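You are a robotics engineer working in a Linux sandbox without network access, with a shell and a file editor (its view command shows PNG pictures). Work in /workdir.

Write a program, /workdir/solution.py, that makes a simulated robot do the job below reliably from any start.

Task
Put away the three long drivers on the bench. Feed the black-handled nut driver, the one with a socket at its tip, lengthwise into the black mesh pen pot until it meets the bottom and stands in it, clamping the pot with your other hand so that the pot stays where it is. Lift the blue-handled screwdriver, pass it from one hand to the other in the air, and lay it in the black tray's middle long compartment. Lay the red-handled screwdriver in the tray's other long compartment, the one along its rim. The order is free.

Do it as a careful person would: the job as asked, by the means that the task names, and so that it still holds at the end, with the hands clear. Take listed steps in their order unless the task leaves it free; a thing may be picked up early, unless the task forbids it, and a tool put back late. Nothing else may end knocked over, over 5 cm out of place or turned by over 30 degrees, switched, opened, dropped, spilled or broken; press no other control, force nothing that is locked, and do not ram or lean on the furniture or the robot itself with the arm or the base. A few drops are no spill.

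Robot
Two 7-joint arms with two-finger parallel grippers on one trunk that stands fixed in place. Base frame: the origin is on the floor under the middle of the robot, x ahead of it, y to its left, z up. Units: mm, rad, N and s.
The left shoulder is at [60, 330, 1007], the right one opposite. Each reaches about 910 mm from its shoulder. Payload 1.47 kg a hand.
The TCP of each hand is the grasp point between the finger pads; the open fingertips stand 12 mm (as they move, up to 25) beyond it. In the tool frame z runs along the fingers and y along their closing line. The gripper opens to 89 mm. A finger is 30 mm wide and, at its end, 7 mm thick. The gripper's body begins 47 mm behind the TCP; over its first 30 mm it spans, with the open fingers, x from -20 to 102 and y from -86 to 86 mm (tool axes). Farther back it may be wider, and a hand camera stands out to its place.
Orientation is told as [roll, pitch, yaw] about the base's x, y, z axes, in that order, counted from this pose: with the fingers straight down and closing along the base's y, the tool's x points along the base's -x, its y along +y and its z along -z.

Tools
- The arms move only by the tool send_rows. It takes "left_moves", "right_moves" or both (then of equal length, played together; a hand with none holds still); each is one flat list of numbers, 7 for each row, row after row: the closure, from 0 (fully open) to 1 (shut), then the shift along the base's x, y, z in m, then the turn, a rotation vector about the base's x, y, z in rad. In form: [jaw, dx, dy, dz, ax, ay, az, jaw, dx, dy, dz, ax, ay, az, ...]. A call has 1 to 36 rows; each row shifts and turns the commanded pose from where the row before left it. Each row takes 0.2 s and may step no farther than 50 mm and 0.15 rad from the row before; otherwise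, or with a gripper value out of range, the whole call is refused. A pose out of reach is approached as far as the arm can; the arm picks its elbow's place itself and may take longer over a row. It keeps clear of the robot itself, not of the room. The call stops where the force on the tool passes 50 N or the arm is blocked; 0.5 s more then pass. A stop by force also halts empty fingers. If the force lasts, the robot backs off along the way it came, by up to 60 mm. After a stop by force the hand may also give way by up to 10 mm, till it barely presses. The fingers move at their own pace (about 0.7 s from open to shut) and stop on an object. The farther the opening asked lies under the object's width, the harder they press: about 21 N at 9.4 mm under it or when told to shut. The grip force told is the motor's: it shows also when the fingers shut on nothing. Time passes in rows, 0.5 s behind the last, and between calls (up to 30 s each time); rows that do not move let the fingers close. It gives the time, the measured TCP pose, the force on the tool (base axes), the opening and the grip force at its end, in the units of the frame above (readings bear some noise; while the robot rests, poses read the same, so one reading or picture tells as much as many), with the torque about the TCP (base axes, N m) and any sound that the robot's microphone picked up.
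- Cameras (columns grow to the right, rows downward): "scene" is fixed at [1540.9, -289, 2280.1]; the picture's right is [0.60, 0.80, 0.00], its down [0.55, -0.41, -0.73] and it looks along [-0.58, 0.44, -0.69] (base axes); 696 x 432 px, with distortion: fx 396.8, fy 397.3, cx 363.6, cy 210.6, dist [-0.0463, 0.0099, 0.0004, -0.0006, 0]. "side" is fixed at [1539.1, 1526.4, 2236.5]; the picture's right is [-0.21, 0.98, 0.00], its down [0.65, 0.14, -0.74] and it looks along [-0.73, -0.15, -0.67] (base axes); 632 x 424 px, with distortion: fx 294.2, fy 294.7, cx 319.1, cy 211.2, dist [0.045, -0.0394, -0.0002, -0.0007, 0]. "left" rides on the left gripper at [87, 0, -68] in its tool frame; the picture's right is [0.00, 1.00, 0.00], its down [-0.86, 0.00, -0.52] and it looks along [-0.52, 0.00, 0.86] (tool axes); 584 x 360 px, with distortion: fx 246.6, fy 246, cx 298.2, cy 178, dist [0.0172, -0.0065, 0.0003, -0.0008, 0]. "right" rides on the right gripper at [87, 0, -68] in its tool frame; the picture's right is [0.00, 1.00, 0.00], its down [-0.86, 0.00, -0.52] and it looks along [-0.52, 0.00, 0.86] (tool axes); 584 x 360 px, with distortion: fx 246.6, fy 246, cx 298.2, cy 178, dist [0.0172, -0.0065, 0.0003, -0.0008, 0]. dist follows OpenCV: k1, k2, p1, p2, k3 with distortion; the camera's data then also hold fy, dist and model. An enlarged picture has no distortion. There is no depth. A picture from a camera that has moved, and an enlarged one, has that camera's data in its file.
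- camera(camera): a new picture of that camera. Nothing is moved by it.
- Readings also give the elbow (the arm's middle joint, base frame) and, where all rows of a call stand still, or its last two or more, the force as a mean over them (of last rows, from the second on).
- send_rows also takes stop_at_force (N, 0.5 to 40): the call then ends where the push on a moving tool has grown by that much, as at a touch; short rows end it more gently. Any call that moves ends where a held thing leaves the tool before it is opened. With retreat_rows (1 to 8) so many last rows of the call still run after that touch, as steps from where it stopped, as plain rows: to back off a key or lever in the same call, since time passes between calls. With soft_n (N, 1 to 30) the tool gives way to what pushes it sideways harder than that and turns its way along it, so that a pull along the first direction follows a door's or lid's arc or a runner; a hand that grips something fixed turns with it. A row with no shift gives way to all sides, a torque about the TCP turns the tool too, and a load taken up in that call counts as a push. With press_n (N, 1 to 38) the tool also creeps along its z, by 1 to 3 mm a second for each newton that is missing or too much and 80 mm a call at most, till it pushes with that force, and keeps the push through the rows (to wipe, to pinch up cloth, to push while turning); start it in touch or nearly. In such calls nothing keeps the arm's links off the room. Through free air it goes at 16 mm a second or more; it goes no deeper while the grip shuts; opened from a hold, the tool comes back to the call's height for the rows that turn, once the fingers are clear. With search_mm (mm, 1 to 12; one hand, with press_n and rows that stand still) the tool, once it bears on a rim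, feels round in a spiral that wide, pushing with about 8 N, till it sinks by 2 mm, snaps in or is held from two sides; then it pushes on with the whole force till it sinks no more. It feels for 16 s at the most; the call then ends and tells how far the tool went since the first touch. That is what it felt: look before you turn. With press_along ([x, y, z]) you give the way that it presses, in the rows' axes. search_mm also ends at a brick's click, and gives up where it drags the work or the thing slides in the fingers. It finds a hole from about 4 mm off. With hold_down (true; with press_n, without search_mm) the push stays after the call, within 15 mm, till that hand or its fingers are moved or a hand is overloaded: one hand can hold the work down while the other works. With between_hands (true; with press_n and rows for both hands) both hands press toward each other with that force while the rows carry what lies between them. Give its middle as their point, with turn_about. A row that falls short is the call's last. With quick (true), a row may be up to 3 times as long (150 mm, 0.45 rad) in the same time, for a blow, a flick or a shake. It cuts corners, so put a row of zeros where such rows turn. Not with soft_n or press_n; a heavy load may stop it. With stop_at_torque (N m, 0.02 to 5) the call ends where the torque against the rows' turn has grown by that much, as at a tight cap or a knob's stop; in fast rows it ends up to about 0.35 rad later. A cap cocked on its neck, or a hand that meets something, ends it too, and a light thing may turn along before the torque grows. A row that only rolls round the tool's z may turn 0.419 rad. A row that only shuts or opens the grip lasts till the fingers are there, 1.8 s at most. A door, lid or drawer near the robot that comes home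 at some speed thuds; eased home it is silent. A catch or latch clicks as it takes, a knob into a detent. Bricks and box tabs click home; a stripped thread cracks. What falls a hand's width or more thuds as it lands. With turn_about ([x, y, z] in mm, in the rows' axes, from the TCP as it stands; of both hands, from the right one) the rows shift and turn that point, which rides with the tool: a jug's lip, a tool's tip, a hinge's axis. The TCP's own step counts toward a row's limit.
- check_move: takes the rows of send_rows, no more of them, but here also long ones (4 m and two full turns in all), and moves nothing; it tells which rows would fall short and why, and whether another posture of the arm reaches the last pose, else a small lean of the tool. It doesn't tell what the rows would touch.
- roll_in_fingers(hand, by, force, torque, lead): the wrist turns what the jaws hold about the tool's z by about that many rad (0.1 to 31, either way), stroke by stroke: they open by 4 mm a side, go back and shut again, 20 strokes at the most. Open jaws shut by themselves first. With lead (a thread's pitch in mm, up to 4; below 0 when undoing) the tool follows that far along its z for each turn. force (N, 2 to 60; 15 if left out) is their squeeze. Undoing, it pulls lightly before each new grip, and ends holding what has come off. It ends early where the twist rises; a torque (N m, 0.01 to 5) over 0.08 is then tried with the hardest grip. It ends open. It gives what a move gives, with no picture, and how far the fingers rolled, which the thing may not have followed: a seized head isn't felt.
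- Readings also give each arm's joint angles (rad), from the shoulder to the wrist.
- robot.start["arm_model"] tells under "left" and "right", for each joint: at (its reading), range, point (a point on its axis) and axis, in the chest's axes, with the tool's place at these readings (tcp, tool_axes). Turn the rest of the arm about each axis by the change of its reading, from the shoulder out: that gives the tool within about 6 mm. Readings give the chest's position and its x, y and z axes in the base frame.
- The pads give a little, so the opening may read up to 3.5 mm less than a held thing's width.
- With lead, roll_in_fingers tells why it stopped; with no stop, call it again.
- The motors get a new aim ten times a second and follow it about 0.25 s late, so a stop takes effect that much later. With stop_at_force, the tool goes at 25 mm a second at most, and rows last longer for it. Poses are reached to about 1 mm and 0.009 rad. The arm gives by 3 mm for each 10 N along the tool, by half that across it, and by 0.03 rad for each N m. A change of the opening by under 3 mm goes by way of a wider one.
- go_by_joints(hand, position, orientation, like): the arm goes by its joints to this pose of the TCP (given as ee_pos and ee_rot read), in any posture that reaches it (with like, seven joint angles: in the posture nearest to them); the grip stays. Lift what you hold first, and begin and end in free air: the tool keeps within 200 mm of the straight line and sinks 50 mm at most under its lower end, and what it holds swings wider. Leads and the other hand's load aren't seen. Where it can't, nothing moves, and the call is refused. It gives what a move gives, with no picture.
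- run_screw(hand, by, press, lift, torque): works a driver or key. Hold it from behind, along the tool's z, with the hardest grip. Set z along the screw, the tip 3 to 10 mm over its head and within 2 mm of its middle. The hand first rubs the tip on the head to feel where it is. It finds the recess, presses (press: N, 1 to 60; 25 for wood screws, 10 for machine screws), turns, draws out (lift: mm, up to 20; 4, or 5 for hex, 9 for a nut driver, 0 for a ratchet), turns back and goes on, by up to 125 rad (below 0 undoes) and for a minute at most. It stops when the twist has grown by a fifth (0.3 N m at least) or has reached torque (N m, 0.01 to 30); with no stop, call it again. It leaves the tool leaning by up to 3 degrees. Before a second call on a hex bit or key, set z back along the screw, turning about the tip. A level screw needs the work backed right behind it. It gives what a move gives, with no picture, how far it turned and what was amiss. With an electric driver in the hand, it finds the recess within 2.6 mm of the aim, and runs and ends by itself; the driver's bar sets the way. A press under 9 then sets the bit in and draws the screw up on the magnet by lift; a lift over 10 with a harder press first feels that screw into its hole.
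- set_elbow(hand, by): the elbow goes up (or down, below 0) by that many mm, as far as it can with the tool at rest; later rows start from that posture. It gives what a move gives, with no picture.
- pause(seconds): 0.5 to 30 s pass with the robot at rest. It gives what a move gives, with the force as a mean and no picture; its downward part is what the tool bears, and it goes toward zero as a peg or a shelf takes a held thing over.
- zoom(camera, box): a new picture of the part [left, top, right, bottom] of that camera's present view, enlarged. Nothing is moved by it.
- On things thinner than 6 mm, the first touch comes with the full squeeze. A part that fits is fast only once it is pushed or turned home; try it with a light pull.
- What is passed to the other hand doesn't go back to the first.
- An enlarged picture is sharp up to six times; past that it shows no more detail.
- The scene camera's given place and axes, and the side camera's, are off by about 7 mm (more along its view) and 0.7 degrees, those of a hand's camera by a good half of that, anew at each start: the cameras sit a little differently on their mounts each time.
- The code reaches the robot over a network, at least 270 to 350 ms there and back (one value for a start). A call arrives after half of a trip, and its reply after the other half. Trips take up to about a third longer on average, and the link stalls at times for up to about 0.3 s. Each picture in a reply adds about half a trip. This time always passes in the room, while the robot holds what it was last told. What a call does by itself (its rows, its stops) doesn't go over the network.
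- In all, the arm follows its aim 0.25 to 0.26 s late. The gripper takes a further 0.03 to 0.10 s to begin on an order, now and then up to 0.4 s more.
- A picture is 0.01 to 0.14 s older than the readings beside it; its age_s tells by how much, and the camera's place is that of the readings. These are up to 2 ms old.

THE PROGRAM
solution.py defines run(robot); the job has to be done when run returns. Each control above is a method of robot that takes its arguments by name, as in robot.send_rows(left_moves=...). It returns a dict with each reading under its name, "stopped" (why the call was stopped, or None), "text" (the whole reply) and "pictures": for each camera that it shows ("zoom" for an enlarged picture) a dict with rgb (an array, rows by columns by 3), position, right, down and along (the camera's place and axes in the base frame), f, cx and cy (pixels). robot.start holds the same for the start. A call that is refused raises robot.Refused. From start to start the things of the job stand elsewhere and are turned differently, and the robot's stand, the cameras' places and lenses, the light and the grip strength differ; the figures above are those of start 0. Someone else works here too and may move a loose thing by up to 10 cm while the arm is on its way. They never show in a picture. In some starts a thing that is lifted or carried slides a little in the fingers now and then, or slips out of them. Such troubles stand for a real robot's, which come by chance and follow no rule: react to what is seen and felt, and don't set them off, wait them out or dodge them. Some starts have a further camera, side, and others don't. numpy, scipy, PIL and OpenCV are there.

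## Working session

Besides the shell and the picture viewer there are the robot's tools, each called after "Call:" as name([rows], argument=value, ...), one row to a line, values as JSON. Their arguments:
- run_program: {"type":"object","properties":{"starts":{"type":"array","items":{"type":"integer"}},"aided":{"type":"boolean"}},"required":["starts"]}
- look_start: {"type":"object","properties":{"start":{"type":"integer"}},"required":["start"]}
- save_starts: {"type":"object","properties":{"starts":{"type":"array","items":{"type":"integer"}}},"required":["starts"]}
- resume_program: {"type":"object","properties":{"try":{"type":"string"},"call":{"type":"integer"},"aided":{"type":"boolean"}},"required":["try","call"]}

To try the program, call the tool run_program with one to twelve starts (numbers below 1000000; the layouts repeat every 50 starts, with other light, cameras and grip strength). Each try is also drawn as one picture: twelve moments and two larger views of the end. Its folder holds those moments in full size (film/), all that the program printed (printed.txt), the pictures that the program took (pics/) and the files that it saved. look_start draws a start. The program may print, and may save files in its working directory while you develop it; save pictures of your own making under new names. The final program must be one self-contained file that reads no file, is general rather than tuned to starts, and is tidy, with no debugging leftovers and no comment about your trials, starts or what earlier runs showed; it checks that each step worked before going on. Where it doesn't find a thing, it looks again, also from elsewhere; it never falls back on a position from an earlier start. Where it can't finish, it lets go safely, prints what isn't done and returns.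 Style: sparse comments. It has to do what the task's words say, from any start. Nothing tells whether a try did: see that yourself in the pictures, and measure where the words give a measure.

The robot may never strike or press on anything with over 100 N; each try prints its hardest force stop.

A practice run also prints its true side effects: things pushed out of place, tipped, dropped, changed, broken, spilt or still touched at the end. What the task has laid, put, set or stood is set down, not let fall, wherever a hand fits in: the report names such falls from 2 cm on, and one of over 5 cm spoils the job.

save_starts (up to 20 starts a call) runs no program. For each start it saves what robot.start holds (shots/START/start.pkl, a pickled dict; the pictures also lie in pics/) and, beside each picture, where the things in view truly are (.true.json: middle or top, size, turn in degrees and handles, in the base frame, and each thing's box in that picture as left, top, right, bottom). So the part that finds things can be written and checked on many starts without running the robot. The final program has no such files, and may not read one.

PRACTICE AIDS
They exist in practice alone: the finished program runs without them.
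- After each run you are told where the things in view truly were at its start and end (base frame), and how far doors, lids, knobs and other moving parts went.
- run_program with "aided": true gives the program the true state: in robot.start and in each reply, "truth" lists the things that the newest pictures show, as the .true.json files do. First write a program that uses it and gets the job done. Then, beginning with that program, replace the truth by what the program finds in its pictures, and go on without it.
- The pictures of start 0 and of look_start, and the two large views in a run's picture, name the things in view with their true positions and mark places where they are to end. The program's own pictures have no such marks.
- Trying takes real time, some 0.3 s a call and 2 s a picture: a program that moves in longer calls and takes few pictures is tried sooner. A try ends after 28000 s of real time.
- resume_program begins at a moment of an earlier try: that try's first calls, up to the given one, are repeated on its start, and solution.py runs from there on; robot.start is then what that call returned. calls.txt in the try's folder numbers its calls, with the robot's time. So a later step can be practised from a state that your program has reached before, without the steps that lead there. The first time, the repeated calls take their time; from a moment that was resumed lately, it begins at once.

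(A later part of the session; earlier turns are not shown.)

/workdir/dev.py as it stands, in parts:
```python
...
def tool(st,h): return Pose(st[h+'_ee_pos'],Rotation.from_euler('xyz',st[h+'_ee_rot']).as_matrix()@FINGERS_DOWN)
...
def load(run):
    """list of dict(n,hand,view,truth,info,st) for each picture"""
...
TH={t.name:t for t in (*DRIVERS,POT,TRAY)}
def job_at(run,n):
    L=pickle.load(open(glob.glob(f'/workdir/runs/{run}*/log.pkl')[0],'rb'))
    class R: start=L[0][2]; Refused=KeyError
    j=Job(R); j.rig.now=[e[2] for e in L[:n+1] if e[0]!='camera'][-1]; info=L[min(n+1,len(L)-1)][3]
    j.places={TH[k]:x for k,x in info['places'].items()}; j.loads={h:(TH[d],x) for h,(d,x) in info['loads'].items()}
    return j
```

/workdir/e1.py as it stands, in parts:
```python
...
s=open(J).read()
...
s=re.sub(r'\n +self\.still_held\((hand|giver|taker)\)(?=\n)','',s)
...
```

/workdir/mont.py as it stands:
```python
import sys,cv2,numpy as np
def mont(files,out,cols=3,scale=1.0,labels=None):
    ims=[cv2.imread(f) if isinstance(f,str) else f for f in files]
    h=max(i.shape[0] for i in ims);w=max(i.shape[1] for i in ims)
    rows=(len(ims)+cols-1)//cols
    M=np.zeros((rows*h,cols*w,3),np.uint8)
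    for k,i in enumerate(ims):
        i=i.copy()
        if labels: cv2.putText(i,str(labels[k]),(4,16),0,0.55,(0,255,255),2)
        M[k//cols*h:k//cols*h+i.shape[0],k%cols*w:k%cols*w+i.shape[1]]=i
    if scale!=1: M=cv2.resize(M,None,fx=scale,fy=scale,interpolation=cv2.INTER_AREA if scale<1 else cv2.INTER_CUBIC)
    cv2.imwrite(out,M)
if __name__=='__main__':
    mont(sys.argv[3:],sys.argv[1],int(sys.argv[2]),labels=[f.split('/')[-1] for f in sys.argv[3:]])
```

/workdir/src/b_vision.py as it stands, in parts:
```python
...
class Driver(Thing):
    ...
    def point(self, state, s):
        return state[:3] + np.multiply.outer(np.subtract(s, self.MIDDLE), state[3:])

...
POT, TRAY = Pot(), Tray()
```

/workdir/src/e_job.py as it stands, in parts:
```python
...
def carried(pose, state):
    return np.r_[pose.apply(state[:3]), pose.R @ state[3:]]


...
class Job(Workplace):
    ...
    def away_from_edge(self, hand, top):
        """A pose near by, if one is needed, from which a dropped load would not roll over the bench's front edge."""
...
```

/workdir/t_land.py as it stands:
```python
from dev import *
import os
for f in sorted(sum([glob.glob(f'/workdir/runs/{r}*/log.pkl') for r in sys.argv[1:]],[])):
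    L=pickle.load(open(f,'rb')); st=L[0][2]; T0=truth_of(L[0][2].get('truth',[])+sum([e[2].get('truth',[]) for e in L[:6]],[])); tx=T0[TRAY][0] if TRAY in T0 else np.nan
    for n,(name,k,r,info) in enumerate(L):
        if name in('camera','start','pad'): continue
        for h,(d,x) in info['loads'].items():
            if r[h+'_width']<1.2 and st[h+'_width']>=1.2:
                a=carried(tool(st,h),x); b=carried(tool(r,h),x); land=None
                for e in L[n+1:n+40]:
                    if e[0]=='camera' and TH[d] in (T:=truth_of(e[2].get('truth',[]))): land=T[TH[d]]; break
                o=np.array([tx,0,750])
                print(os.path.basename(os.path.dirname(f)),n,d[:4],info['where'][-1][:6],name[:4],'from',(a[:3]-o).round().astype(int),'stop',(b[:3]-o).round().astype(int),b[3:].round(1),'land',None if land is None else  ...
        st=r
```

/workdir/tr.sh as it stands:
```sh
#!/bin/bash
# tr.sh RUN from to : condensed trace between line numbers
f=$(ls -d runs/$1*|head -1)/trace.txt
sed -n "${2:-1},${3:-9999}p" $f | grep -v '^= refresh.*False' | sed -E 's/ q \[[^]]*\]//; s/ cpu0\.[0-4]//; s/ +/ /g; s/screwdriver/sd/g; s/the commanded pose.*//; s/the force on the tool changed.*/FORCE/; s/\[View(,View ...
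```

```bash
cd /workdir; python t_land.py 026 025 024 2>&1 | sed 's/array//g; s/  */ /g' | cut -c1-150; ./tr.sh 026_start231 12 34 140; cat > t_q.py <<'E'
from dev import *
P=load('026_start230'); last=None
for p in P:
    b=[t['centre'] for t in p['raw'] if t['name']=='aa battery']
    print(p['n'],p['info'].get('where',[''])[-1:],b,[t['centre'] for t in p['raw'] if t['name']=='nut driver']) if p['n']>75 and p['n']<125 else 0
E
python t_q.py
```

```text
024_start201 94 nut feed send from [ 18 55 305] stop [ 0 -39 308] [-0. -0. -1.] land (([ -6, -25, 115]), ([0.4, 0.9]))
024_start202 13 red pick send from [-70 51 14] stop [-70 50 64] [ 0. 1. -0.] land (([-46, 49, 12]), ([0.1, 1. ]))
024_start202 51 blue pick send from [ 14 396 15] stop [ 14 395 65] [-0.3 0.9 -0. ] land (([ 25, 397, 15]), ([-0.3, 0.9]))
024_start207 76 nut pick send from [ 81 236 14] stop [ 81 235 64] [-0.2 1. -0. ] land (([ 36, 224, 9]), ([-0.1, 1. ]))
024_start209 37 blue pick send from [ 4 485 65] stop [ 4 486 137] [-1. -0.2 -0. ] land (([ -1, 456, 16]), ([-1. , -0.1]))
024_start210 13 red pick send from [-60 111 14] stop [-60 111 65] [-0.2 -1. -0.1] land (([-57, 110, 15]), ([-0.2, -1. ]))
024_start210 97 nut pick send from [ 66 351 64] stop [ 66 351 144] [ 0.2 -1. -0. ] land (([-41, 303, 12]), ([ 0.6, -0.8]))
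025_start212 20 red pick send from [-109 15 64] stop [ 0 15 65] [-1. -0. -0.1] land (([ -5, -13, 8]), ([-1. , 0.1]))
025_start212 39 red lay send from [ 49 -290 147] stop [ 49 -291 68] [-1. -0. -0.1] land (([ 49, -300, 12]), ([-1., 0.]))
025_start212 127 nut feed send from [ 11 59 308] stop [ 12 -70 308] [-0. 0. -1.] land (([ 10, -104, 95]), ([0.2, 1. ]))
025_start212 259 nut pick send from [ 14 -80 142] stop [ 13 -79 192] [ 0.1 0.6 -0.8] land (([ 12, -106, 95]), ([0.2, 1. ]))
025_start213 44 blue hand_o send from [ -6 162 135] stop [ 21 121 125] [-0.5 0.8 0.1] land (([ -3, 127, 15]), ([-0.5, 0.9]))
025_start213 104 nut feed go_b from [-11 11 255] stop [ 23 18 308] [ 0. 0. -1.] land (([ -96, -105, 13]), ([0.1, 1. ]))
025_start216 77 nut pick send from [ 79 208 65] stop [ 80 209 144] [ 0. 1. -0.] land (([ 80, 206, 15]), ([0., 1.]))
026_start227 87 nut feed go_b from [ -5 11 258] stop [ -5 10 257] [-0.1 0.7 -0.7] land (([-61, -70, 13]), ([0.1, 1. ]))
026_start228 97 nut feed send from [-27 83 309] stop [-27 83 309] [-0. 0. -1.] land (([-36, 22, 115]), ([0.3, 1. ]))
026_start228 126 nut feed send from [-27 83 306] stop [-29 -32 308] [ 0. 0. -1.] land (([-26, -32, 115]), ([0., 1.]))
026_start230 15 red pick send from [ 0 240 64] stop [ 0 240 145] [-1. -0. -0.] land (([ 0, 241, 22]), ([-1., -0.]))
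026_start230 100 nut pick send from [ 90 379 65] stop [ 90 378 65] [-0.1 -1. -0. ] land (([148, 375, 9]), ([-0.2, -1. ]))
026_start231 15 red pick send from [-47 -88 64] stop [-47 -87 143] [-1. 0. -0.1] land (([-207, -148, -735]), ([0.5, 0.9]))
> stow(red sd)
> pick(red sd,{'right': 0},{89.0: 0, 33.0: 1, 55.0: 2, 124.0: 5})
= plan_pick(red sd,{'right': 0},{89.0: 0, 33.0: 1, 55.0: 2, 124.0: 5}) -> [right,[89.00,-1,0,[-0.11 0.06 -0.99],40.67],[0.5 0.02 0.14 2.18 0
 5 go_b left t17 [ 380.7 519.3 1050.3] w 88.7 88.9 F [-0.3, 0.9, 0.0] g 0.0 
 6 go_b right t20 [394.6 -56.9 909.6] w 88.7 88.9 F [-0.3, -0.7, 0.3] g 0.1 
 7 send right t23 [394.7 -57. 909.8] w 88.7 41.1 F [0.4, 0.0, -0.4] g 0.0 
 8 camera right
= follow(red sd,) -> 0.93 [356.32 -88.26 764.29 0.49 0.87 -0.06]
 9 send right t26 [382.8 -58.1 830.5] w 88.7 41.1 F [-0.4, 0.9, 0.4] g 0.1 
 10 camera right
= follow(red sd,) -> 0.56 [356.3 -88.35 764.8 0.49 0.87 -0.05]
 11 send right t30 [378. -55.4 781.9] w 88.7 41.1 F [0.3, -0.1, 1.4] g 0.2 
 12 send right t32 [378. -55.3 782.2] w 88.7 27.9 F [-0.1, 0.6, 1.0] g 28.3 
 13 send right t34 [377.5 -53.5 831.7] w 88.7 27.9 F [-0.2, -0.6, -0.9] g 28.0 
 14 send right t42 [363.5 -84.6 831.8] w 88.7 27.6 F [-0.2, -0.7, 0.1] g 28.0 
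 15 send right t45 [363.3 -83.8 910.2] w 88.7 0.0 F [-1.1, -0.1, 0.3] g 16.1 stopped in row 8 (right hand): the held thing left the tool; 
! pick(red sd,{'right': 0},{89.0: 0, 33.0: 1, 55.0: 2, 124.0: 5}) Slipped('the red sd has slipped out of the right hand')
! stow(red sd) Slipped('the red sd has slipped out of the right hand')
> withdraw()
> search(red sd)
 16 send right t47 [363.5 -83.7 910.4] w 88.7 88.9 F [0.0, 0.9, -0.3] g 0.0 
77 ['hand_over'] [[611.0, 384.0, 757.0], [671.0, 356.0, 757.0]] [[536.0, 316.0, 765.0]]
80 ['lay'] [] [[536.0, 316.0, 765.0]]
82 ['lay'] [] [[536.0, 316.0, 765.0]]
90 ['inspect'] [[611.0, 384.0, 757.0], [671.0, 356.0, 757.0]] [[536.0, 316.0, 765.0]]
94 ['pick'] [[611.0, 384.0, 757.0], [671.0, 356.0, 757.0]] [[536.0, 316.0, 765.0]]
96 ['pick'] [[611.0, 384.0, 757.0], [671.0, 356.0, 757.0]] [[536.0, 316.0, 765.0]]
104 ['search'] [[639.0, 369.0, 757.0], [671.0, 356.0, 757.0]] [[583.0, 314.0, 759.0]]
107 ['pick'] [[639.0, 369.0, 757.0], [671.0, 356.0, 757.0]] [[583.0, 314.0, 759.0]]
109 ['pick'] [[639.0, 369.0, 757.0], [671.0, 356.0, 757.0]] [[583.0, 314.0, 759.0]]
114 ['pick'] [[639.0, 369.0, 757.0], [671.0, 356.0, 757.0]] [[581.0, 313.0, 889.0]]
117 ['clamp'] [[639.0, 369.0, 757.0], [671.0, 356.0, 757.0]] [[581.0, 313.0, 888.0]]
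119 ['clamp'] [[639.0, 369.0, 757.0], [671.0, 356.0, 757.0]] [[581.0, 313.0, 888.0]]
123 ['feed'] [] [[477.0, 153.0, 998.0]]
```

```bash
cd /workdir; cat t_lift.py; cat > t_lift2.py <<'E'
from dev import *
import os
rows=[]
for run in sorted(sum([glob.glob(f'runs/{r}_*') for r in sys.argv[1:]],[])):
    name=os.path.basename(run); L=pickle.load(open(run+'/log.pkl','rb'))
    seen=set()
    for n,(nm,k,r,info) in enumerate(L):
        if nm=='send_rows' and info['where'][-1:]==['pick'] and info['loads'] and not L[n-1][3]['loads']:
            (h,(d,x)),=info['loads'].items()
            if d in seen or r[h+'_width']<2: continue
            seen.add(d); j=job_at(name+'/../'+name,n); j.loads={h:(TH[d],x)}; j.places={TH[k]:v for k,v in info['places'].items()}
            t=j.rig.tool(h); s0=carried(t,x); t0=time.process_time(); p=j.away_from_edge(h,t.p[2]+80); s=carried(p or t,x); tx=j.places[TRAY][0]
            if abs(j.places[TRAY][1]-s0[1])<130: continue
            rows.append((name[4:],d[:4],round(s0[0]-tx),s0[3:5].round(1),round(s[0]-tx),s[3:5].round(1),round(s[2]-750),round(s[1]-s0[1]),round(TH[d].point(s,[0,TH[d].length])[:,0].min()-tx),round(TH[d].point(s,[0,TH[d].length])[:,0].max()-tx)))
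bad=[r for r in rows if r[4]<-20 or r[8]<-165]
for r in bad: print(*r)
print(len(rows),len(bad),'tip in',sum(r[9]>135 for r in rows),'rise',sum(r[6]>90 for r in rows))
E
python t_lift2.py 024 025 026 020
```

```text
from dev import *
import os
for f in sorted(sum([glob.glob(f'/workdir/runs/{r}*/log.pkl') for r in sys.argv[1:]],[])):
    L=pickle.load(open(f,'rb')); run=os.path.basename(os.path.dirname(f))
    class R: start=L[0][2]; Refused=KeyError
    j=Job(R); prev=set(); st=L[0][2]
    for n,(name,k,r,info) in enumerate(L):
        if name in('camera','start','pad'): continue
        for h,(d,x) in info['loads'].items():
            if d not in prev and 'pick' in info['where']:
                j.places={TH[k]:x for k,x in info['places'].items()}; j.loads={h:(TH[d],x)}
                now=dict(st); t=tool(st,h).shifted(50*Z); now[h+'_ee_pos']=t.p
                now[h+'_joint angles']=j.rig.arms[h].solve(t.p[None],t.R[None],np.array(st[h+'_joint angles'])[None],8)[0][0]
                j.rig.now=now; t0=time.time(); e=j.away_from_edge(h,t.p[2]+80); a=carried(t,x); o=np.array([j.places[TRAY][0],0,750])
                b=carried(e,x) if e else None
                print(run,d[:4],h[0],(a[:3]-o).round().astype(int),a[3:5].round(1),'->',None if e is None else ((b[:3]-o).round().astype(int).tolist(),b[3:5].round(1).tolist()),round(time.time()-t0,1))
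        prev={d for d,x in info['loads'].values()}; st=r
start201 red  -74 [-0.  1.] -74 [-0.  1.] 65 0 -80 -72
start202 red  -53 [-0.  1.] -53 [-0.  1.] 64 0 -53 -53
start209 red  -81 [-0.3  1. ] -81 [-0.3  1. ] 63 0 -119 -68
start225 red  -97 [-0.1  1. ] -48 [-0.1  1. ] 65 60 -64 -43
start231 red  -95 [0.5 0.9] -48 [-1.  0.] 64 0 -198 4
144 5 tip in 15 rise 1
```

```bash
cd /workdir && ls && cat build.sh && wc -l src/*.py && cat src/a_head.py
```

```text
__pycache__
b1.txt
ba.pkl
ba.py
ba2.py
base.py
body.txt
build.sh
cam.py
dev.py
e1.py
e10.py
e11.py
e12.py
e2.py
e3.py
e4.py
e5.py
e6.py
e7.py
e8.py
e9.py
fing.py
fing2.py
follows.pkl
holds.pkl
holds.py
inpot.pkl
kin.py
lines.npy
meas.py
meas2.py
mont.py
pics
resume.py
ridges.pkl
runs
shots
solution.py
src
src_018
start0
sub.py
t_align.py
t_col.py
t_feed.py
t_find.py
t_hold.py
t_hold2.py
t_inpot.py
t_intray.py
t_land.py
t_lift.py
t_lift2.py
t_load.py
t_moves.py
t_mv.py
t_pass.py
t_path.py
t_plan.py
t_plan2.py
t_prof.py
t_q.py
t_q2.py
t_refresh.py
t_ridge.py
t_ridge2.py
t_shape.py
t_show.py
t_slip.py
t_survey.py
t_tray.py
t_x.py
tab.py
tr.sh
v
x_collect.py
#!/bin/bash
cd /workdir
if [ "$1" = final ]; then cat src/[a-y]_*.py > solution.py; else cat src/*.py > solution.py; fi
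python -m py_compile solution.py && wc -l solution.py
   95 src/a_head.py
  533 src/b_vision.py
  187 src/c_arms.py
  266 src/d_space.py
  533 src/e_job.py
   72 src/z_dev.py
 1686 total
"""Puts the two screwdrivers into the tray and the nut driver into the pen pot. Units: mm, rad, N."""
from contextlib import suppress
from itertools import islice, product

import cv2
import numpy as np
from scipy.linalg import null_space
from scipy.spatial.distance import cdist
from scipy.spatial.transform import Rotation

X, Y, Z = np.eye(3)
HANDS = ("left", "right")
OTHER = {"left": "right", "right": "left"}
SIDE = {"left": 1, "right": -1}
FINGERS_DOWN = np.diag([-1.0, 1.0, -1.0])
FULL_OPEN = 88.9
BENCH_GUESS = 750.0


class Failed(Exception):
    """A step did not work. It is tried again; cost is how much patience that takes."""
    cost = 2


class Refused(Failed):
    """The robot did not take a call."""


class Slipped(Failed):
    """A driver has left the fingers."""
    cost = 1


class NoWay(Failed):
    """A thing was not found, or no grip for it."""
    cost = 6


class Lost(Failed):
    """A thing is not where it was last seen."""

    def __init__(self, thing):
        super().__init__(f"the {thing.name} is not where it was")
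        self.thing = thing


def unit(v):
    return v / np.maximum(np.linalg.norm(v, axis=-1, keepdims=True), 1e-9)


def across(v, axis):
    """The direction of v's part at right angles to axis."""
    return unit(v - np.sum(v * axis, -1, keepdims=True) * axis)


def turn(axis, degrees):
    return Rotation.from_rotvec(np.radians(degrees) * axis).as_matrix()


def heading(angle):
    return np.stack([np.cos(angle), np.sin(angle), np.zeros_like(angle)], -1)


def ramp(value, low, high):
    return np.clip((value - low) / (high - low), 0, 1)


def mean_where(values, where, empty=0.0):
    count = where.sum(-1)
    return np.where(count > 0, (values * where).sum(-1) / np.maximum(count, 1), empty)


def fingertip(width):
    """How far the fingertips stand beyond the TCP at this opening."""
    return np.sqrt(55.0 ** 2 - (width / 2 - 8.5) ** 2) - 29.8


class Pose:
    def __init__(self, p, R):
        self.p, self.R = np.asarray(p, float), np.asarray(R, float)

    def apply(self, points):
        return points @ self.R.T + self.p

    def local(self, points):
        return (points - self.p) @ self.R

    def shifted(self, by):
        return Pose(self.p + by, self.R)

    def back(self, by):
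        return self.shifted(-by * self.R[:, 2])

    def turned(self, R, about):
        return Pose(about + R @ (self.p - about), R @ self.R)
```

```bash
cd /workdir && cat src/e_job.py
```

```text
# ---------------------------------------------------------------- the job

def seen_from(pose, state):
    return np.r_[pose.local(state[:3]), state[3:] @ pose.R]


def carried(pose, state):
    return np.r_[pose.apply(state[:3]), pose.R @ state[3:]]


def in_fingers(station, depth, flip, lean=0.0):
    """A driver's state in the tool frame when it is gripped at this station."""
    axis = turn(Y, lean) @ X * flip
    return np.r_[depth * Z + (Driver.MIDDLE - station) * axis, axis]


def bringing(held, state, fingers):
    """The tool pose at which a held driver has this state, with the fingers pointing roughly that way."""
    R = pointing(state[3:], fingers) @ pointing(held[3:], Z).T
    return Pose(state[:3] - R @ held[:3], R)


class Job(Workplace):
    BARREL, MIDWAY, NECK, SHAFT = 33.0, 55.0, 89.0, 124.0
    TIPS, TIP_GAP, DEPTH, SPARE = fingertip(30.0), 2.5, 13.5, 5.0
    LANES = {CROSS: Tray.RIM_LANE, FLAT: Tray.MIDDLE_LANE}

    def __init__(self, robot):
        super().__init__(robot)
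        self.passed, self.set_down, self.origins, self.clamper = set(), set(), {}, None

    def choose(self, hand, works, standoffs, costs, tries=40):
        """The cheapest work pose within reach, as its index, the posture at its standoff and its cost."""
        order = np.argsort(costs)
        order = order[np.isfinite(costs[order])]
        for first in range(0, min(len(order), 4 * tries), tries):
            some = order[first:first + tries]
            q, cost = self.postures(hand, [standoffs[i] for i in some], [works[i] for i in some])
            best = (cost + costs[some]).argmin()
            if np.isfinite(cost[best]):
                return some[best], q[best], cost[best] + costs[some[best]]
        return None, None, np.inf

    def tightness(self, poses, spheres, without=(), hand=None, room=8.0, least=0.5):
        """A cost for coming close to things at these poses or just short of them."""
        p, R = stacked(poses)
        gap = np.min([self.gaps(placed(spheres, p - back * R[:, :, 2], R), hand, without) for back in (0, 15, 45)], 0)
        return np.where(gap > least, 6 * (np.maximum(room - gap, 0) / room) ** 2, np.inf)

    # ---- holding a driver

    def check_load(self, hand, views):
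        """Measures how the driver sits in the fingers; tells by how much its tip or handle has shifted."""
        (driver, held), tool = self.loads[hand], self.rig.tool(hand)
        pivot = 10 * Z
        guesses = np.array([carried(tool, np.r_[pivot + R @ (held[:3] - pivot) + [x, 0, z], R @ held[3:]])
                            for R in (turn(Y, lean) for lean in range(-40, 41, 5))
                            for x in range(-32, 33, 4) for z in range(-8, 13, 4)])
        prior = np.diag([0.02, 1.5, 0.5, 1, 100, 30]) @ np.kron(np.eye(2), tool.R.T)
        around = carried(tool, held * [1, 0, 1, 1, 0, 1])
        fits = [driver.best_fit(guesses, view, prior, 2.5, keep=3, around=around) for view in views]
        state = driver.refine(around, views, prior, around, 4.0)
        belief = max(driver.belief(state, view) for view in views)
        for other, other_belief in fits:
            if other_belief > belief + 0.1:
                state, belief = other, other_belief
        if belief < 0.25:
            return 0.0
        if len(views) > 1:
            state = driver.refine(state, views, prior, around)
        self.loads[hand] = driver, driver.tidy(seen_from(tool, state) * [1, 0, 1, 1, 0, 1])
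        ends = [0, driver.length]
        return np.linalg.norm(driver.point(self.loads[hand][1], ends) - driver.point(held, ends), axis=1).max()

    def let_go(self, hand, spare, away):
        driver, held = self.loads[hand]
        self.rig.grip(hand, self.rig.width(hand) + spare)
        self.places[driver] = carried(self.rig.tool(hand), held)
        del self.loads[hand]
        self.rig.line(hand, self.rig.tool(hand).shifted(away))

    # ---- picking

    def grasp(self, driver, way):
        """The tool pose for a way of gripping, and by how much the surface below keeps it from the full depth."""
        station, flip, lean, fingers, opening = way
        pose = bringing(in_fingers(station, self.DEPTH, flip, lean), self.places[driver], fingers)
        lowest = pose.p[2] + self.TIPS * pose.R[2, 2] - np.abs(pose.R[2, :2]) @ [15, opening / 2 + 6.5]
        short = max(0.0, self.floor_at(pose.p) + self.TIP_GAP - lowest) / max(-pose.R[2, 2], 0.1)
        return pose.back(short), short

    def plan_pick(self, driver, hands, stations):
        axis, upright = self.places[driver][3:], driver.upright(self.places[driver])
        angles = list(product((1, -1), (0,), range(0, 360, 30)) if upright else
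                      product((1, -1), (0, 12, -12, 24, -24), range(-21, 22, 7)))
        if driver is NUT:
            # Leaning that far, the hand's camera would later be in the way of the pot.
            angles = [(flip, lean, roll) for flip, lean, roll in angles if flip < 0 or lean < 20]
        flips, leans, rolls = np.transpose(angles)
        ways, poses, costs = [], [], []
        spares = {30: 0} if upright else {15: 0, 7: 0.7, 4: 3.5}
        for station, spare in product(stations, spares):
            opening = driver.girth(station) + spare
            group = [(station, flip, lean, turn(axis, roll) @ (X if upright else -Z), opening)
                     for flip, lean, roll in angles]
            grasps, short = zip(*(self.grasp(driver, way) for way in group))
            blind = (flips > 0) == (station > driver.MIDDLE)
            askew = 3 * stacked(grasps)[1][:, 2, 2] if upright else np.abs(leans) / 20 + np.abs(rolls) / 12
            closing = np.concatenate([hand_spheres(opening - less) for less in np.linspace(0, spare, 3)])
            fits = np.less(short, 6.5) & (bottom(placed(closing, *stacked(grasps))) > self.bench - 6)
            ways += group
            poses += grasps
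            costs += list(np.where(fits, stations[station] + spares[spare], np.inf) + askew + 1.4 * blind
                          + self.tightness(grasps, closing, [driver], least=-1.5))
        if not upright and np.isinf(costs).all():
            self.roll_free(driver)
            raise Lost(driver)
        plans = [(hand, *self.choose(hand, poses, [pose.back(130) for pose in poses], np.array(costs) + extra))
                 for hand, extra in hands.items()]
        hand, index, q, _ = min(plans, key=lambda plan: plan[3])
        if index is None:
            raise NoWay(f"the {driver.name} can't be gripped where it lies")
        return hand, ways[index], q

    def pick(self, driver, hands, stations):
        """Lifts a driver with one of the hands at one of the stations, each given with a cost."""
        for _ in range(4):
            hand, way, q = self.plan_pick(driver, hands, stations)
            self.park(OTHER[hand])
            self.travel(hand, q)
            self.rig.grip(hand, way[-1])
            views = [self.rig.view(hand)]
            if max(self.follow(driver, views), 99 * self.refresh(views[-1], [driver])) > 10:
                continue
            self.rig.line(hand, self.grasp(driver, way)[0].back(50))
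            views.append(self.rig.view(hand))
            if self.follow(driver, views) < 8 and not self.refresh(views[-1], [driver]):
                break
            self.rig.line(hand, self.rig.tool(hand).back(80))
        else:
            raise Failed(f"the {driver.name} does not lie still")
        pose = self.grasp(driver, way)[0]
        if self.rig.feel(hand, pose, 4, slow=6):
            if np.linalg.norm(self.rig.tool(hand).p - pose.p) > 6:
                raise Failed(f"the fingers met something over the {driver.name}")
            self.rig.line(hand, self.rig.tool(hand).back(self.TIP_GAP))
        if abs(self.rig.grip(hand, 0) - driver.girth(way[0])) > 6.5 or self.caught_tray(hand):
            self.rig.grip(hand, way[-1])
            raise Lost(driver)
        self.set_down.discard(driver)
        self.origins.setdefault(driver, self.places[driver])
        self.loads[hand] = driver, seen_from(self.rig.tool(hand), self.places.pop(driver))
        self.lift(hand)
        self.check_load(hand, [self.rig.view(hand)])

    def caught_tray(self, hand):
        """Tells from the weight whether the fingers hold a wall of the tray too."""
        tool = self.rig.tool(hand)
        if TRAY not in self.places or TRAY.distance(self.places[TRAY], tool.p[None])[0] > 40:
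            return False
        self.rig.line(hand, tool.shifted(9 * Z))
        heavy = self.rig.weight(hand) > 2.2
        if heavy:
            self.rig.line(hand, tool)
        return heavy

    def lift(self, hand):
        top = self.rig.tool(hand).p[2] + 130
        self.rig.line(hand, self.rig.tool(hand).shifted(50 * Z))
        if pose := self.away_from_edge(hand, top):
            self.rig.line(hand, pose)
        tool = self.rig.tool(hand)
        self.rig.line(hand, tool.shifted((top - tool.p[2]) * Z))

    def away_from_edge(self, hand, top):
        """A pose near by, if one is needed, from which a dropped load would not roll over the bench's front edge."""
        tool, arm = self.rig.tool(hand), self.rig.arms[hand]
        state = carried(tool, self.loads[hand][1])
        inward = min(self.places.get(TRAY, state)[0] - state[0], 130)
        if inward < 15 or Driver.upright(state):
            return None
        yaw, camera = np.degrees(np.arctan2([state[4], tool.R[1, 0]], [state[3], tool.R[0, 0]]))
        swings = 0, -yaw % 180, -yaw % 180 - 180
        ways = np.array(list(product(swings, (inward, inward / 2, 0), (0, 60, -60), (0, 70))))
        costs = (np.abs(ways) @ [1 / 150, -1 / 40, 1 / 100, 1 / 70] + 1.5 * np.abs(np.sin(np.radians(yaw + ways[:, 0])))
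                 - 0.3 * np.cos(np.radians(camera + ways[:, 0])))
        for swing, *shift in ways[np.argsort(costs)]:
            end = tool.turned(turn(Z, swing), state[:3]).shifted(shift)
            path = [Pose(tool.p + share * (end.p - tool.p), turn(Z, share * swing) @ tool.R)
                    for share in np.linspace(0, 1, 16)]
            gaps = self.gaps(placed(self.outfit(hand), *stacked(path)), hand)
            if gaps.min() > np.clip(gaps[0] - 1, 0, 12):
                q, strain = self.rig.joints(hand)[None], 0.0
                for pose in *path[5::5], end.shifted((top + 15 - end.p[2]) * Z):
                    q, more = arm.solve(*stacked([pose]), q, rounds=14)
                    strain = max(strain, more[0])
                if strain < 2:
                    return end if swing or any(shift) else None
        return None

    def roll_free(self, driver):
        """Rolls a driver away from what it lies against, under the shut fingertips."""
        state = self.places[driver]
        hand, side = "left" if state[1] > 0 else "right", unit(np.cross(Z, state[3:]))
        body = driver.spheres(state)[:8]
        side = max((side, -side), key=lambda way: self.gaps(body + np.r_[6 * way, 0], without=[driver]))
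        poses = [Pose(driver.point(state, s) + (driver.radius(s) + fingertip(0)) * Z + 2 * side, pointing(-Z, way))
                 for s in (20, 40, 60) for way in (side, -side)]
        costs = self.tightness(poses, hand_spheres(0), [driver], least=-1.5)
        index, q, _ = self.choose(hand, poses, [pose.back(130) for pose in poses], costs)
        if index is None:
            raise NoWay(f"the {driver.name} is hemmed in")
        self.park(OTHER[hand])
        self.travel(hand, q)
        self.rig.grip(hand, 0)
        self.rig.line(hand, poses[index].back(25))
        if self.rig.feel(hand, poses[index].back(-6), 2, slow=14):
            self.rig.rows(hand, np.tile(np.r_[1.5 * side, 0, 0, 0], (15, 1)), press_n=3)
        self.rig.line(hand, self.rig.tool(hand).back(130))

    # ---- passing

    def taking(self, giver, flip=None):
        """How the other hand can grip the free part of the handle: its pose in the giver's tool frame."""
        driver, held = self.loads[giver]
        mine, options = self.outfit(giver)[:-len(driver.spheres(held))], []
        for station in np.arange(19.0, 96.0, 2.0):
            way = flip or (1 if station < driver.MIDDLE else -1)
            pose = bringing(in_fingers(station, self.DEPTH + 1, way), held, -Z)
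            theirs = placed(hand_spheres(34), pose.p, pose.R)
            gap = (cdist(mine[:, :3], theirs[:, :3]) - mine[:, 3:] - theirs[:, 3]).min()
            off = min(abs(station - self.BARREL), abs(station - self.NECK))
            options.append((off + 4 * max(0, 12 - gap), pose))
        return min(options, key=lambda option: option[0])[1]

    def plan_pass(self, giver):
        taker, held, take = OTHER[giver], self.loads[giver][1], self.taking(giver)
        gives, costs = [], []
        for x, y, z, swing, roll in product((-20, 30, 70), range(-100, 251, 70), (170, 220), (-25, 0, 25),
                                            range(0, 360, 90)):
            middle, fingers = np.array([self.places[TRAY][0] + x, y, self.bench + z]), turn(Z, swing) @ Y * -SIDE[giver]
            over_pot = ramp(np.linalg.norm((middle - self.places[POT])[:2]), 220, 100) if POT in self.places else 0
            gives.append(bringing(held, np.r_[middle, turn(fingers, roll) @ Z], fingers))
            costs.append(z / 100 + abs(swing) / 80 + abs(x - 30) / 200 + abs(y) / 400 + (roll % 180 == 0) + over_pot)
        takes = [Pose(give.apply(take.p), give.R @ take.R) for give in gives]
        for hand, poses in ((giver, gives), (taker, takes)):
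            costs = costs + self.tightness(poses, self.outfit(hand, 60), room=50)
        some = np.argsort(costs)[:120]
        gives, takes = ([poses[i] for i in some] for poses in (gives, takes))
        q_give, cost_give = self.postures(giver, gives, [pose.back(110) for pose in gives])
        q_take, cost_take = self.postures(taker, [pose.back(120) for pose in takes], takes)
        total = costs[some] + cost_give + cost_take
        if not np.isfinite(total.min()):
            raise Failed("the hands can't meet")
        return q_give[total.argmin()], q_take[total.argmin()]

    def hand_over(self, giver):
        taker, driver = OTHER[giver], self.loads[giver][0]
        self.rig.grip(taker, 60)
        for hand, q in zip((giver, taker), self.plan_pass(giver)):
            self.travel(hand, q)
        for _ in range(3):
            self.check_load(giver, [self.rig.view(giver), self.rig.view(taker)])
            tool = self.rig.tool(giver)
            flip = np.sign(self.rig.tool(taker).R[:, 0] @ tool.R @ self.loads[giver][1][3:])
            take = self.taking(giver, flip)
            pose = Pose(tool.apply(take.p), tool.R @ take.R)
            if np.linalg.norm(self.rig.tool(taker).p - pose.back(50).p) < 6:
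                break
            self.rig.line(taker, pose.back(50))
        touched = self.rig.feel(taker, pose, 4)
        if touched or not 18 < self.rig.grip(taker, 0) < 37:
            self.rig.grip(taker, 60)
            self.rig.line(taker, pose.back(120))
            raise Failed(f"the {taker} hand did not get hold of the {driver.name}")
        state = carried(self.rig.tool(giver), self.loads.pop(giver)[1])
        self.loads[taker] = driver, seen_from(self.rig.tool(taker), state)
        self.rig.grip(giver, 60)
        self.passed.add(driver)
        self.rig.line(giver, self.rig.tool(giver).back(110))
        self.park(giver)
        self.check_load(taker, [self.rig.view(taker)])

    # ---- laying in the tray

    def laying(self, hand, way):
        (driver, held), (flip, along, aside, roll) = self.loads[hand], way
        foot = np.array([along + flip * (driver.MIDDLE - driver.length / 2), self.LANES[driver] + aside, TRAY.FLOOR])
        state = carried(TRAY.pose(self.places[TRAY]), driver.lying(foot, flip * X))
        return bringing(held, state, turn(state[3:], roll) @ -Z)

    def plan_lay(self, hand, flips=(1, -1)):
        ways = list(product(flips, (0, 9, -9, 18, -18), (0, 2, -2), (0, 4, -4, 8, -8)))
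        poses = [self.laying(hand, way) for way in ways]
        opened = self.outfit(hand, self.rig.width(hand) + self.SPARE)
        costs = np.abs(ways) @ [0, 0.07, 0.1, 0.1] + self.tightness(poses, opened, least=-2.5)
        index, q, _ = self.choose(hand, poses, [pose.shifted(130 * Z) for pose in poses], costs)
        if index is None:
            raise Failed("there is no room for the hand in the tray")
        return ways[index], q

    def check_over_tray(self, hand, close=False):
        view = self.rig.view(hand)
        state = TRAY.align(self.places[TRAY], view)
        if state is not None:
            self.places[TRAY] = state
        elif close and TRAY not in self.hints:
            raise Lost(TRAY)
        return self.check_load(hand, [view])

    def lay(self, hand):
        driver = self.loads[hand][0]
        self.park(OTHER[hand])
        for _ in range(4):
            way, q = self.plan_lay(hand)
            self.travel(hand, q)
            if self.check_over_tray(hand) > 25:
                continue
            way = self.plan_lay(hand, way[:1])[0]
            self.rig.line(hand, self.laying(hand, way).shifted(50 * Z))
            if self.check_over_tray(hand, close=True) < 12:
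                break
            self.rig.line(hand, self.rig.tool(hand).shifted(80 * Z))
        else:
            raise Failed(f"the {driver.name} does not sit still in the fingers")
        pose = self.laying(hand, way)
        self.rig.line(hand, pose.shifted(45 * Z))
        if not self.rig.feel(hand, pose.shifted(-14 * Z), 3, slow=22) or self.rig.tool(hand).p[2] - pose.p[2] > 11:
            raise Failed(f"the {driver.name} did not come to rest on the tray's floor")
        self.set_down.add(driver)
        self.let_go(hand, self.SPARE, -130 * self.rig.tool(hand).R[:, 2])
        self.rig.grip(hand, FULL_OPEN)

    def in_lane(self, driver):
        if driver not in self.places or TRAY not in self.places:
            return False
        ends = TRAY.pose(self.places[TRAY]).local(driver.point(self.places[driver], [0, driver.MIDDLE, driver.length]))
        return bool((np.abs(ends - [0, self.LANES[driver], 16]) < [[146, 30, 17], [146, 30, 12], [146, 44, 17]]).all())

    def tray_hand(self):
        return "left" if self.places.get(TRAY, -Y)[1] > 0 else "right"

    def stow(self, driver):
        near = self.tray_hand()
        far, to_pass = OTHER[near], {self.NECK: 0, self.BARREL: 1, self.SHAFT: 7}
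        if driver is FLAT and driver not in self.passed and not self.holder(driver):
            self.pick(driver, {far: 0}, to_pass)
        elif not self.holder(driver):
            try:
                self.pick(driver, {near: 0}, {self.NECK: 0, self.BARREL: 1, self.MIDWAY: 2, self.SHAFT: 5})
            except NoWay:
                self.pick(driver, {far: 0}, {**to_pass, self.NECK: 2})
        if self.holder(driver) == far:
            self.hand_over(far)
        self.lay(near)

    # ---- the pen pot

    def clamping(self, way):
        swing, pitch = way
        fingers = heading(np.radians(swing)) * np.cos(np.radians(pitch)) - Z * np.sin(np.radians(pitch))
        return Pose(self.places[POT] + 82 * Z - 5 * fingers, pointing(fingers, Z))

    def clamp(self, hand):
        self.rig.grip(hand, FULL_OPEN)
        for _ in range(4):
            ways = [(-SIDE[hand] * swing, pitch) for swing in range(15, 136, 15) for pitch in (15, 20, 25)]
            poses = [self.clamping(way) for way in ways]
            costs = (np.abs(np.abs(ways) - [75, 15]) @ [0.015, 0.06]
                     + self.tightness(poses, self.outfit(hand), [POT], hand, room=20))
            index, q, _ = self.choose(hand, poses, [pose.back(120).shifted(50 * Z) for pose in poses], costs)
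            if index is None:
                raise Failed("the pen pot can't be clamped where it stands")
            self.travel(hand, q)
            views = [self.rig.view(hand)]
            if self.follow(POT, views) > 12:
                continue
            self.rig.line(hand, self.clamping(ways[index]).back(65))
            views.append(self.rig.view(hand))
            if self.follow(POT, views) < 8:
                break
            self.rig.line(hand, self.rig.tool(hand).back(55).shifted(50 * Z))
        else:
            raise Failed("the pen pot does not stand still")
        self.clamper = hand
        touched = self.rig.feel(hand, self.clamping(ways[index]), 4)
        if touched or abs(self.rig.grip(hand, 60) - 2 * POT.RADIUS) > 6:
            raise Failed("the fingers did not close on the pen pot")

    def feeding(self, hand, swing, lean=0.0):
        """The tool pose at which the nut driver stands in the pot: upright, or leaning on the rim by the hand."""
        fingers = heading(np.radians(swing))
        up = turn(np.cross(fingers, Z), lean) @ Z
        offset = POT.INNER - 1.5 - POT.HEIGHT * np.tan(np.radians(lean)) if lean else 10.0
        middle = self.places[POT] - offset * fingers + POT.FLOOR * Z + (NUT.length - NUT.MIDDLE) * up
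        return bringing(self.loads[hand][1], np.r_[middle, -up], fingers)

    def feed(self, hand):
        swings = np.arange(0, 181, 10) * -SIDE[hand]
        poses = [self.feeding(hand, swing) for swing in swings]
        costs = (np.abs(np.abs(swings) - 80) / 60 + self.tightness(poses, self.outfit(hand), [POT], hand, room=25)
                 + self.tightness(poses, hand_spheres(self.rig.width(hand))))
        index, q, _ = self.choose(hand, poses, [pose.shifted((POT.HEIGHT + 30) * Z).back(140) for pose in poses], costs)
        if index is None:
            raise Failed("the nut driver can't be brought over the pen pot")
        swing = swings[index]
        self.travel(hand, q)
        for height in (30, 15):
            self.check_load(hand, [self.rig.view(hand)])
            self.rig.line(hand, self.feeding(hand, swing).shifted((POT.HEIGHT + height) * Z))
        pose = self.feeding(hand, swing)
        touched = self.rig.feel(hand, pose.shifted(-10 * Z), 3, slow=17)
        high = self.rig.tool(hand).p[2] - pose.p[2]
        if not touched or high > 30:
            raise Failed("the nut driver did not meet the bottom of the pen pot")
        self.rig.feel(hand, self.feeding(hand, swing, 6.0).shifted((high + 0.7) * Z), 4, slow=15)
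        self.set_down.add(NUT)
        self.let_go(hand, 36, 30 * Z - 140 * heading(np.radians(swing)))

    def unclamp(self):
        hand, self.clamper = self.clamper, None
        self.rig.grip(hand, FULL_OPEN)
        self.rig.line(hand, self.rig.tool(hand).back(100))

    def in_pot(self):
        if NUT not in self.places or POT not in self.places:
            return False
        tip = NUT.point(self.places[NUT], NUT.length) - self.places[POT]
        return bool(np.hypot(*tip[:2]) < POT.INNER + 15 and tip[2] < 22 and NUT.upright(self.places[NUT]))

    def stand(self):
        if not self.holder(NUT):
            near = self.tray_hand()
            self.pick(NUT, {OTHER[near]: 0, near: 3}, {self.BARREL: 0, self.MIDWAY: 1, self.NECK: 3, self.SHAFT: 8})
        hand = self.holder(NUT)
        if SIDE[hand] * (self.rig.tool(hand).p[1] - self.places[POT][1]) < 140:
            self.park(hand)
        self.clamp(OTHER[hand])
        self.feed(hand)
        self.unclamp()
        self.park(hand)

    # ---- checking

    def inspect(self, home, driver):
        """Looks at the tray or the pot and at the driver that should be in it."""
        hand = "left" if self.places[home][1] > 150 else "right"
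        self.park(OTHER[hand])
        self.rig.grip(hand, FULL_OPEN)
        if home is POT:
            sights = [turn(Z, swing) @ [0, -0.7 * SIDE[hand], -1] for swing in (-40, 40, 0)]
            view = self.look_at(hand, self.places[POT] + 130 * Z, 280, sights)
        else:
            view = self.look_at(hand, self.places[TRAY][:3], 380)
        self.follow(home, [view])
        self.follow(driver, [view], self.FAINT)

    def in_place(self, driver):
        return driver in self.set_down and (self.in_pot() if driver is NUT else self.in_lane(driver))

    # ---- when something goes wrong

    def withdraw(self):
        """Brings both hands out from between the things."""
        for hand in sorted(HANDS, key=lambda h: (h in self.loads) + 2 * (h == self.clamper)):
            short = -self.headroom(hand, self.rig.joints(hand)[None])[0]
            with suppress(Failed):
                if hand == self.clamper:
                    self.unclamp()
                elif hand in self.loads and short > 5:
                    self.rig.line(hand, self.rig.tool(hand).shifted(140 * Z))
                elif short > 5:
                    self.rig.line(hand, self.rig.tool(hand).back(90).shifted(20 * Z))

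    def put_back(self, hand):
        """Lays a held driver where it was first picked up."""
        driver, held = self.loads[hand]
        origin = self.origins[driver]
        pose = bringing(held, origin, -Z)
        if pose.R[2, 2] > -0.8:
            pose = Pose(origin[:3], pointing(-Z, origin[3:]))
        pose = pose.shifted((self.bench - bottom(placed(self.outfit(hand), pose.p, pose.R))) * Z)
        self.park(OTHER[hand])
        self.go_to_one(hand, [pose.shifted(110 * Z)])
        self.rig.feel(hand, pose.shifted(-15 * Z), 3, slow=24)
        self.let_go(hand, 14, 130 * Z)

    def put_away(self, driver):
        """Brings a driver to its place and looks that it is there; tells whether it is."""
        home, patience, stuck = POT if driver is NUT else TRAY, 12, 0
        while patience > 0:
            try:
                self.locate(home, driver)
                if stuck >= 2 and self.holder(driver):
                    self.put_back(self.holder(driver))
                    stuck = 0
                if not self.in_place(driver):
                    self.stand() if driver is NUT else self.stow(driver)
                self.inspect(home, driver)
                if not self.in_place(driver):
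                    raise Failed(f"the {driver.name} is not in its place")
                return True
            except Failed as failure:
                print(f"Setback: {failure}.")
                self.withdraw()
                patience -= failure.cost
                stuck = (stuck + 1) * bool(self.holder(driver))
                if isinstance(failure, Lost):
                    self.doubt(failure.thing)
                elif not isinstance(failure, Slipped):
                    for thing in [home] if self.holder(driver) else set(DRIVERS) - self.set_down:
                        self.doubt(thing)
        if self.holder(driver):
            with suppress(Failed):
                self.put_back(self.holder(driver))
        return False

    def run(self):
        self.survey()
        # The second round takes up what is left and checks that nothing was disturbed later.
        for _ in range(2):
            left_out = [driver for driver in (CROSS, FLAT, NUT) if not self.put_away(driver)]
        for hand in HANDS:
            with suppress(Failed):
                self.park(hand)
        for driver in left_out:
            print(f"Not done: the {driver.name} has not been set down in its place.")


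def run(robot):
    Job(robot).run()
```

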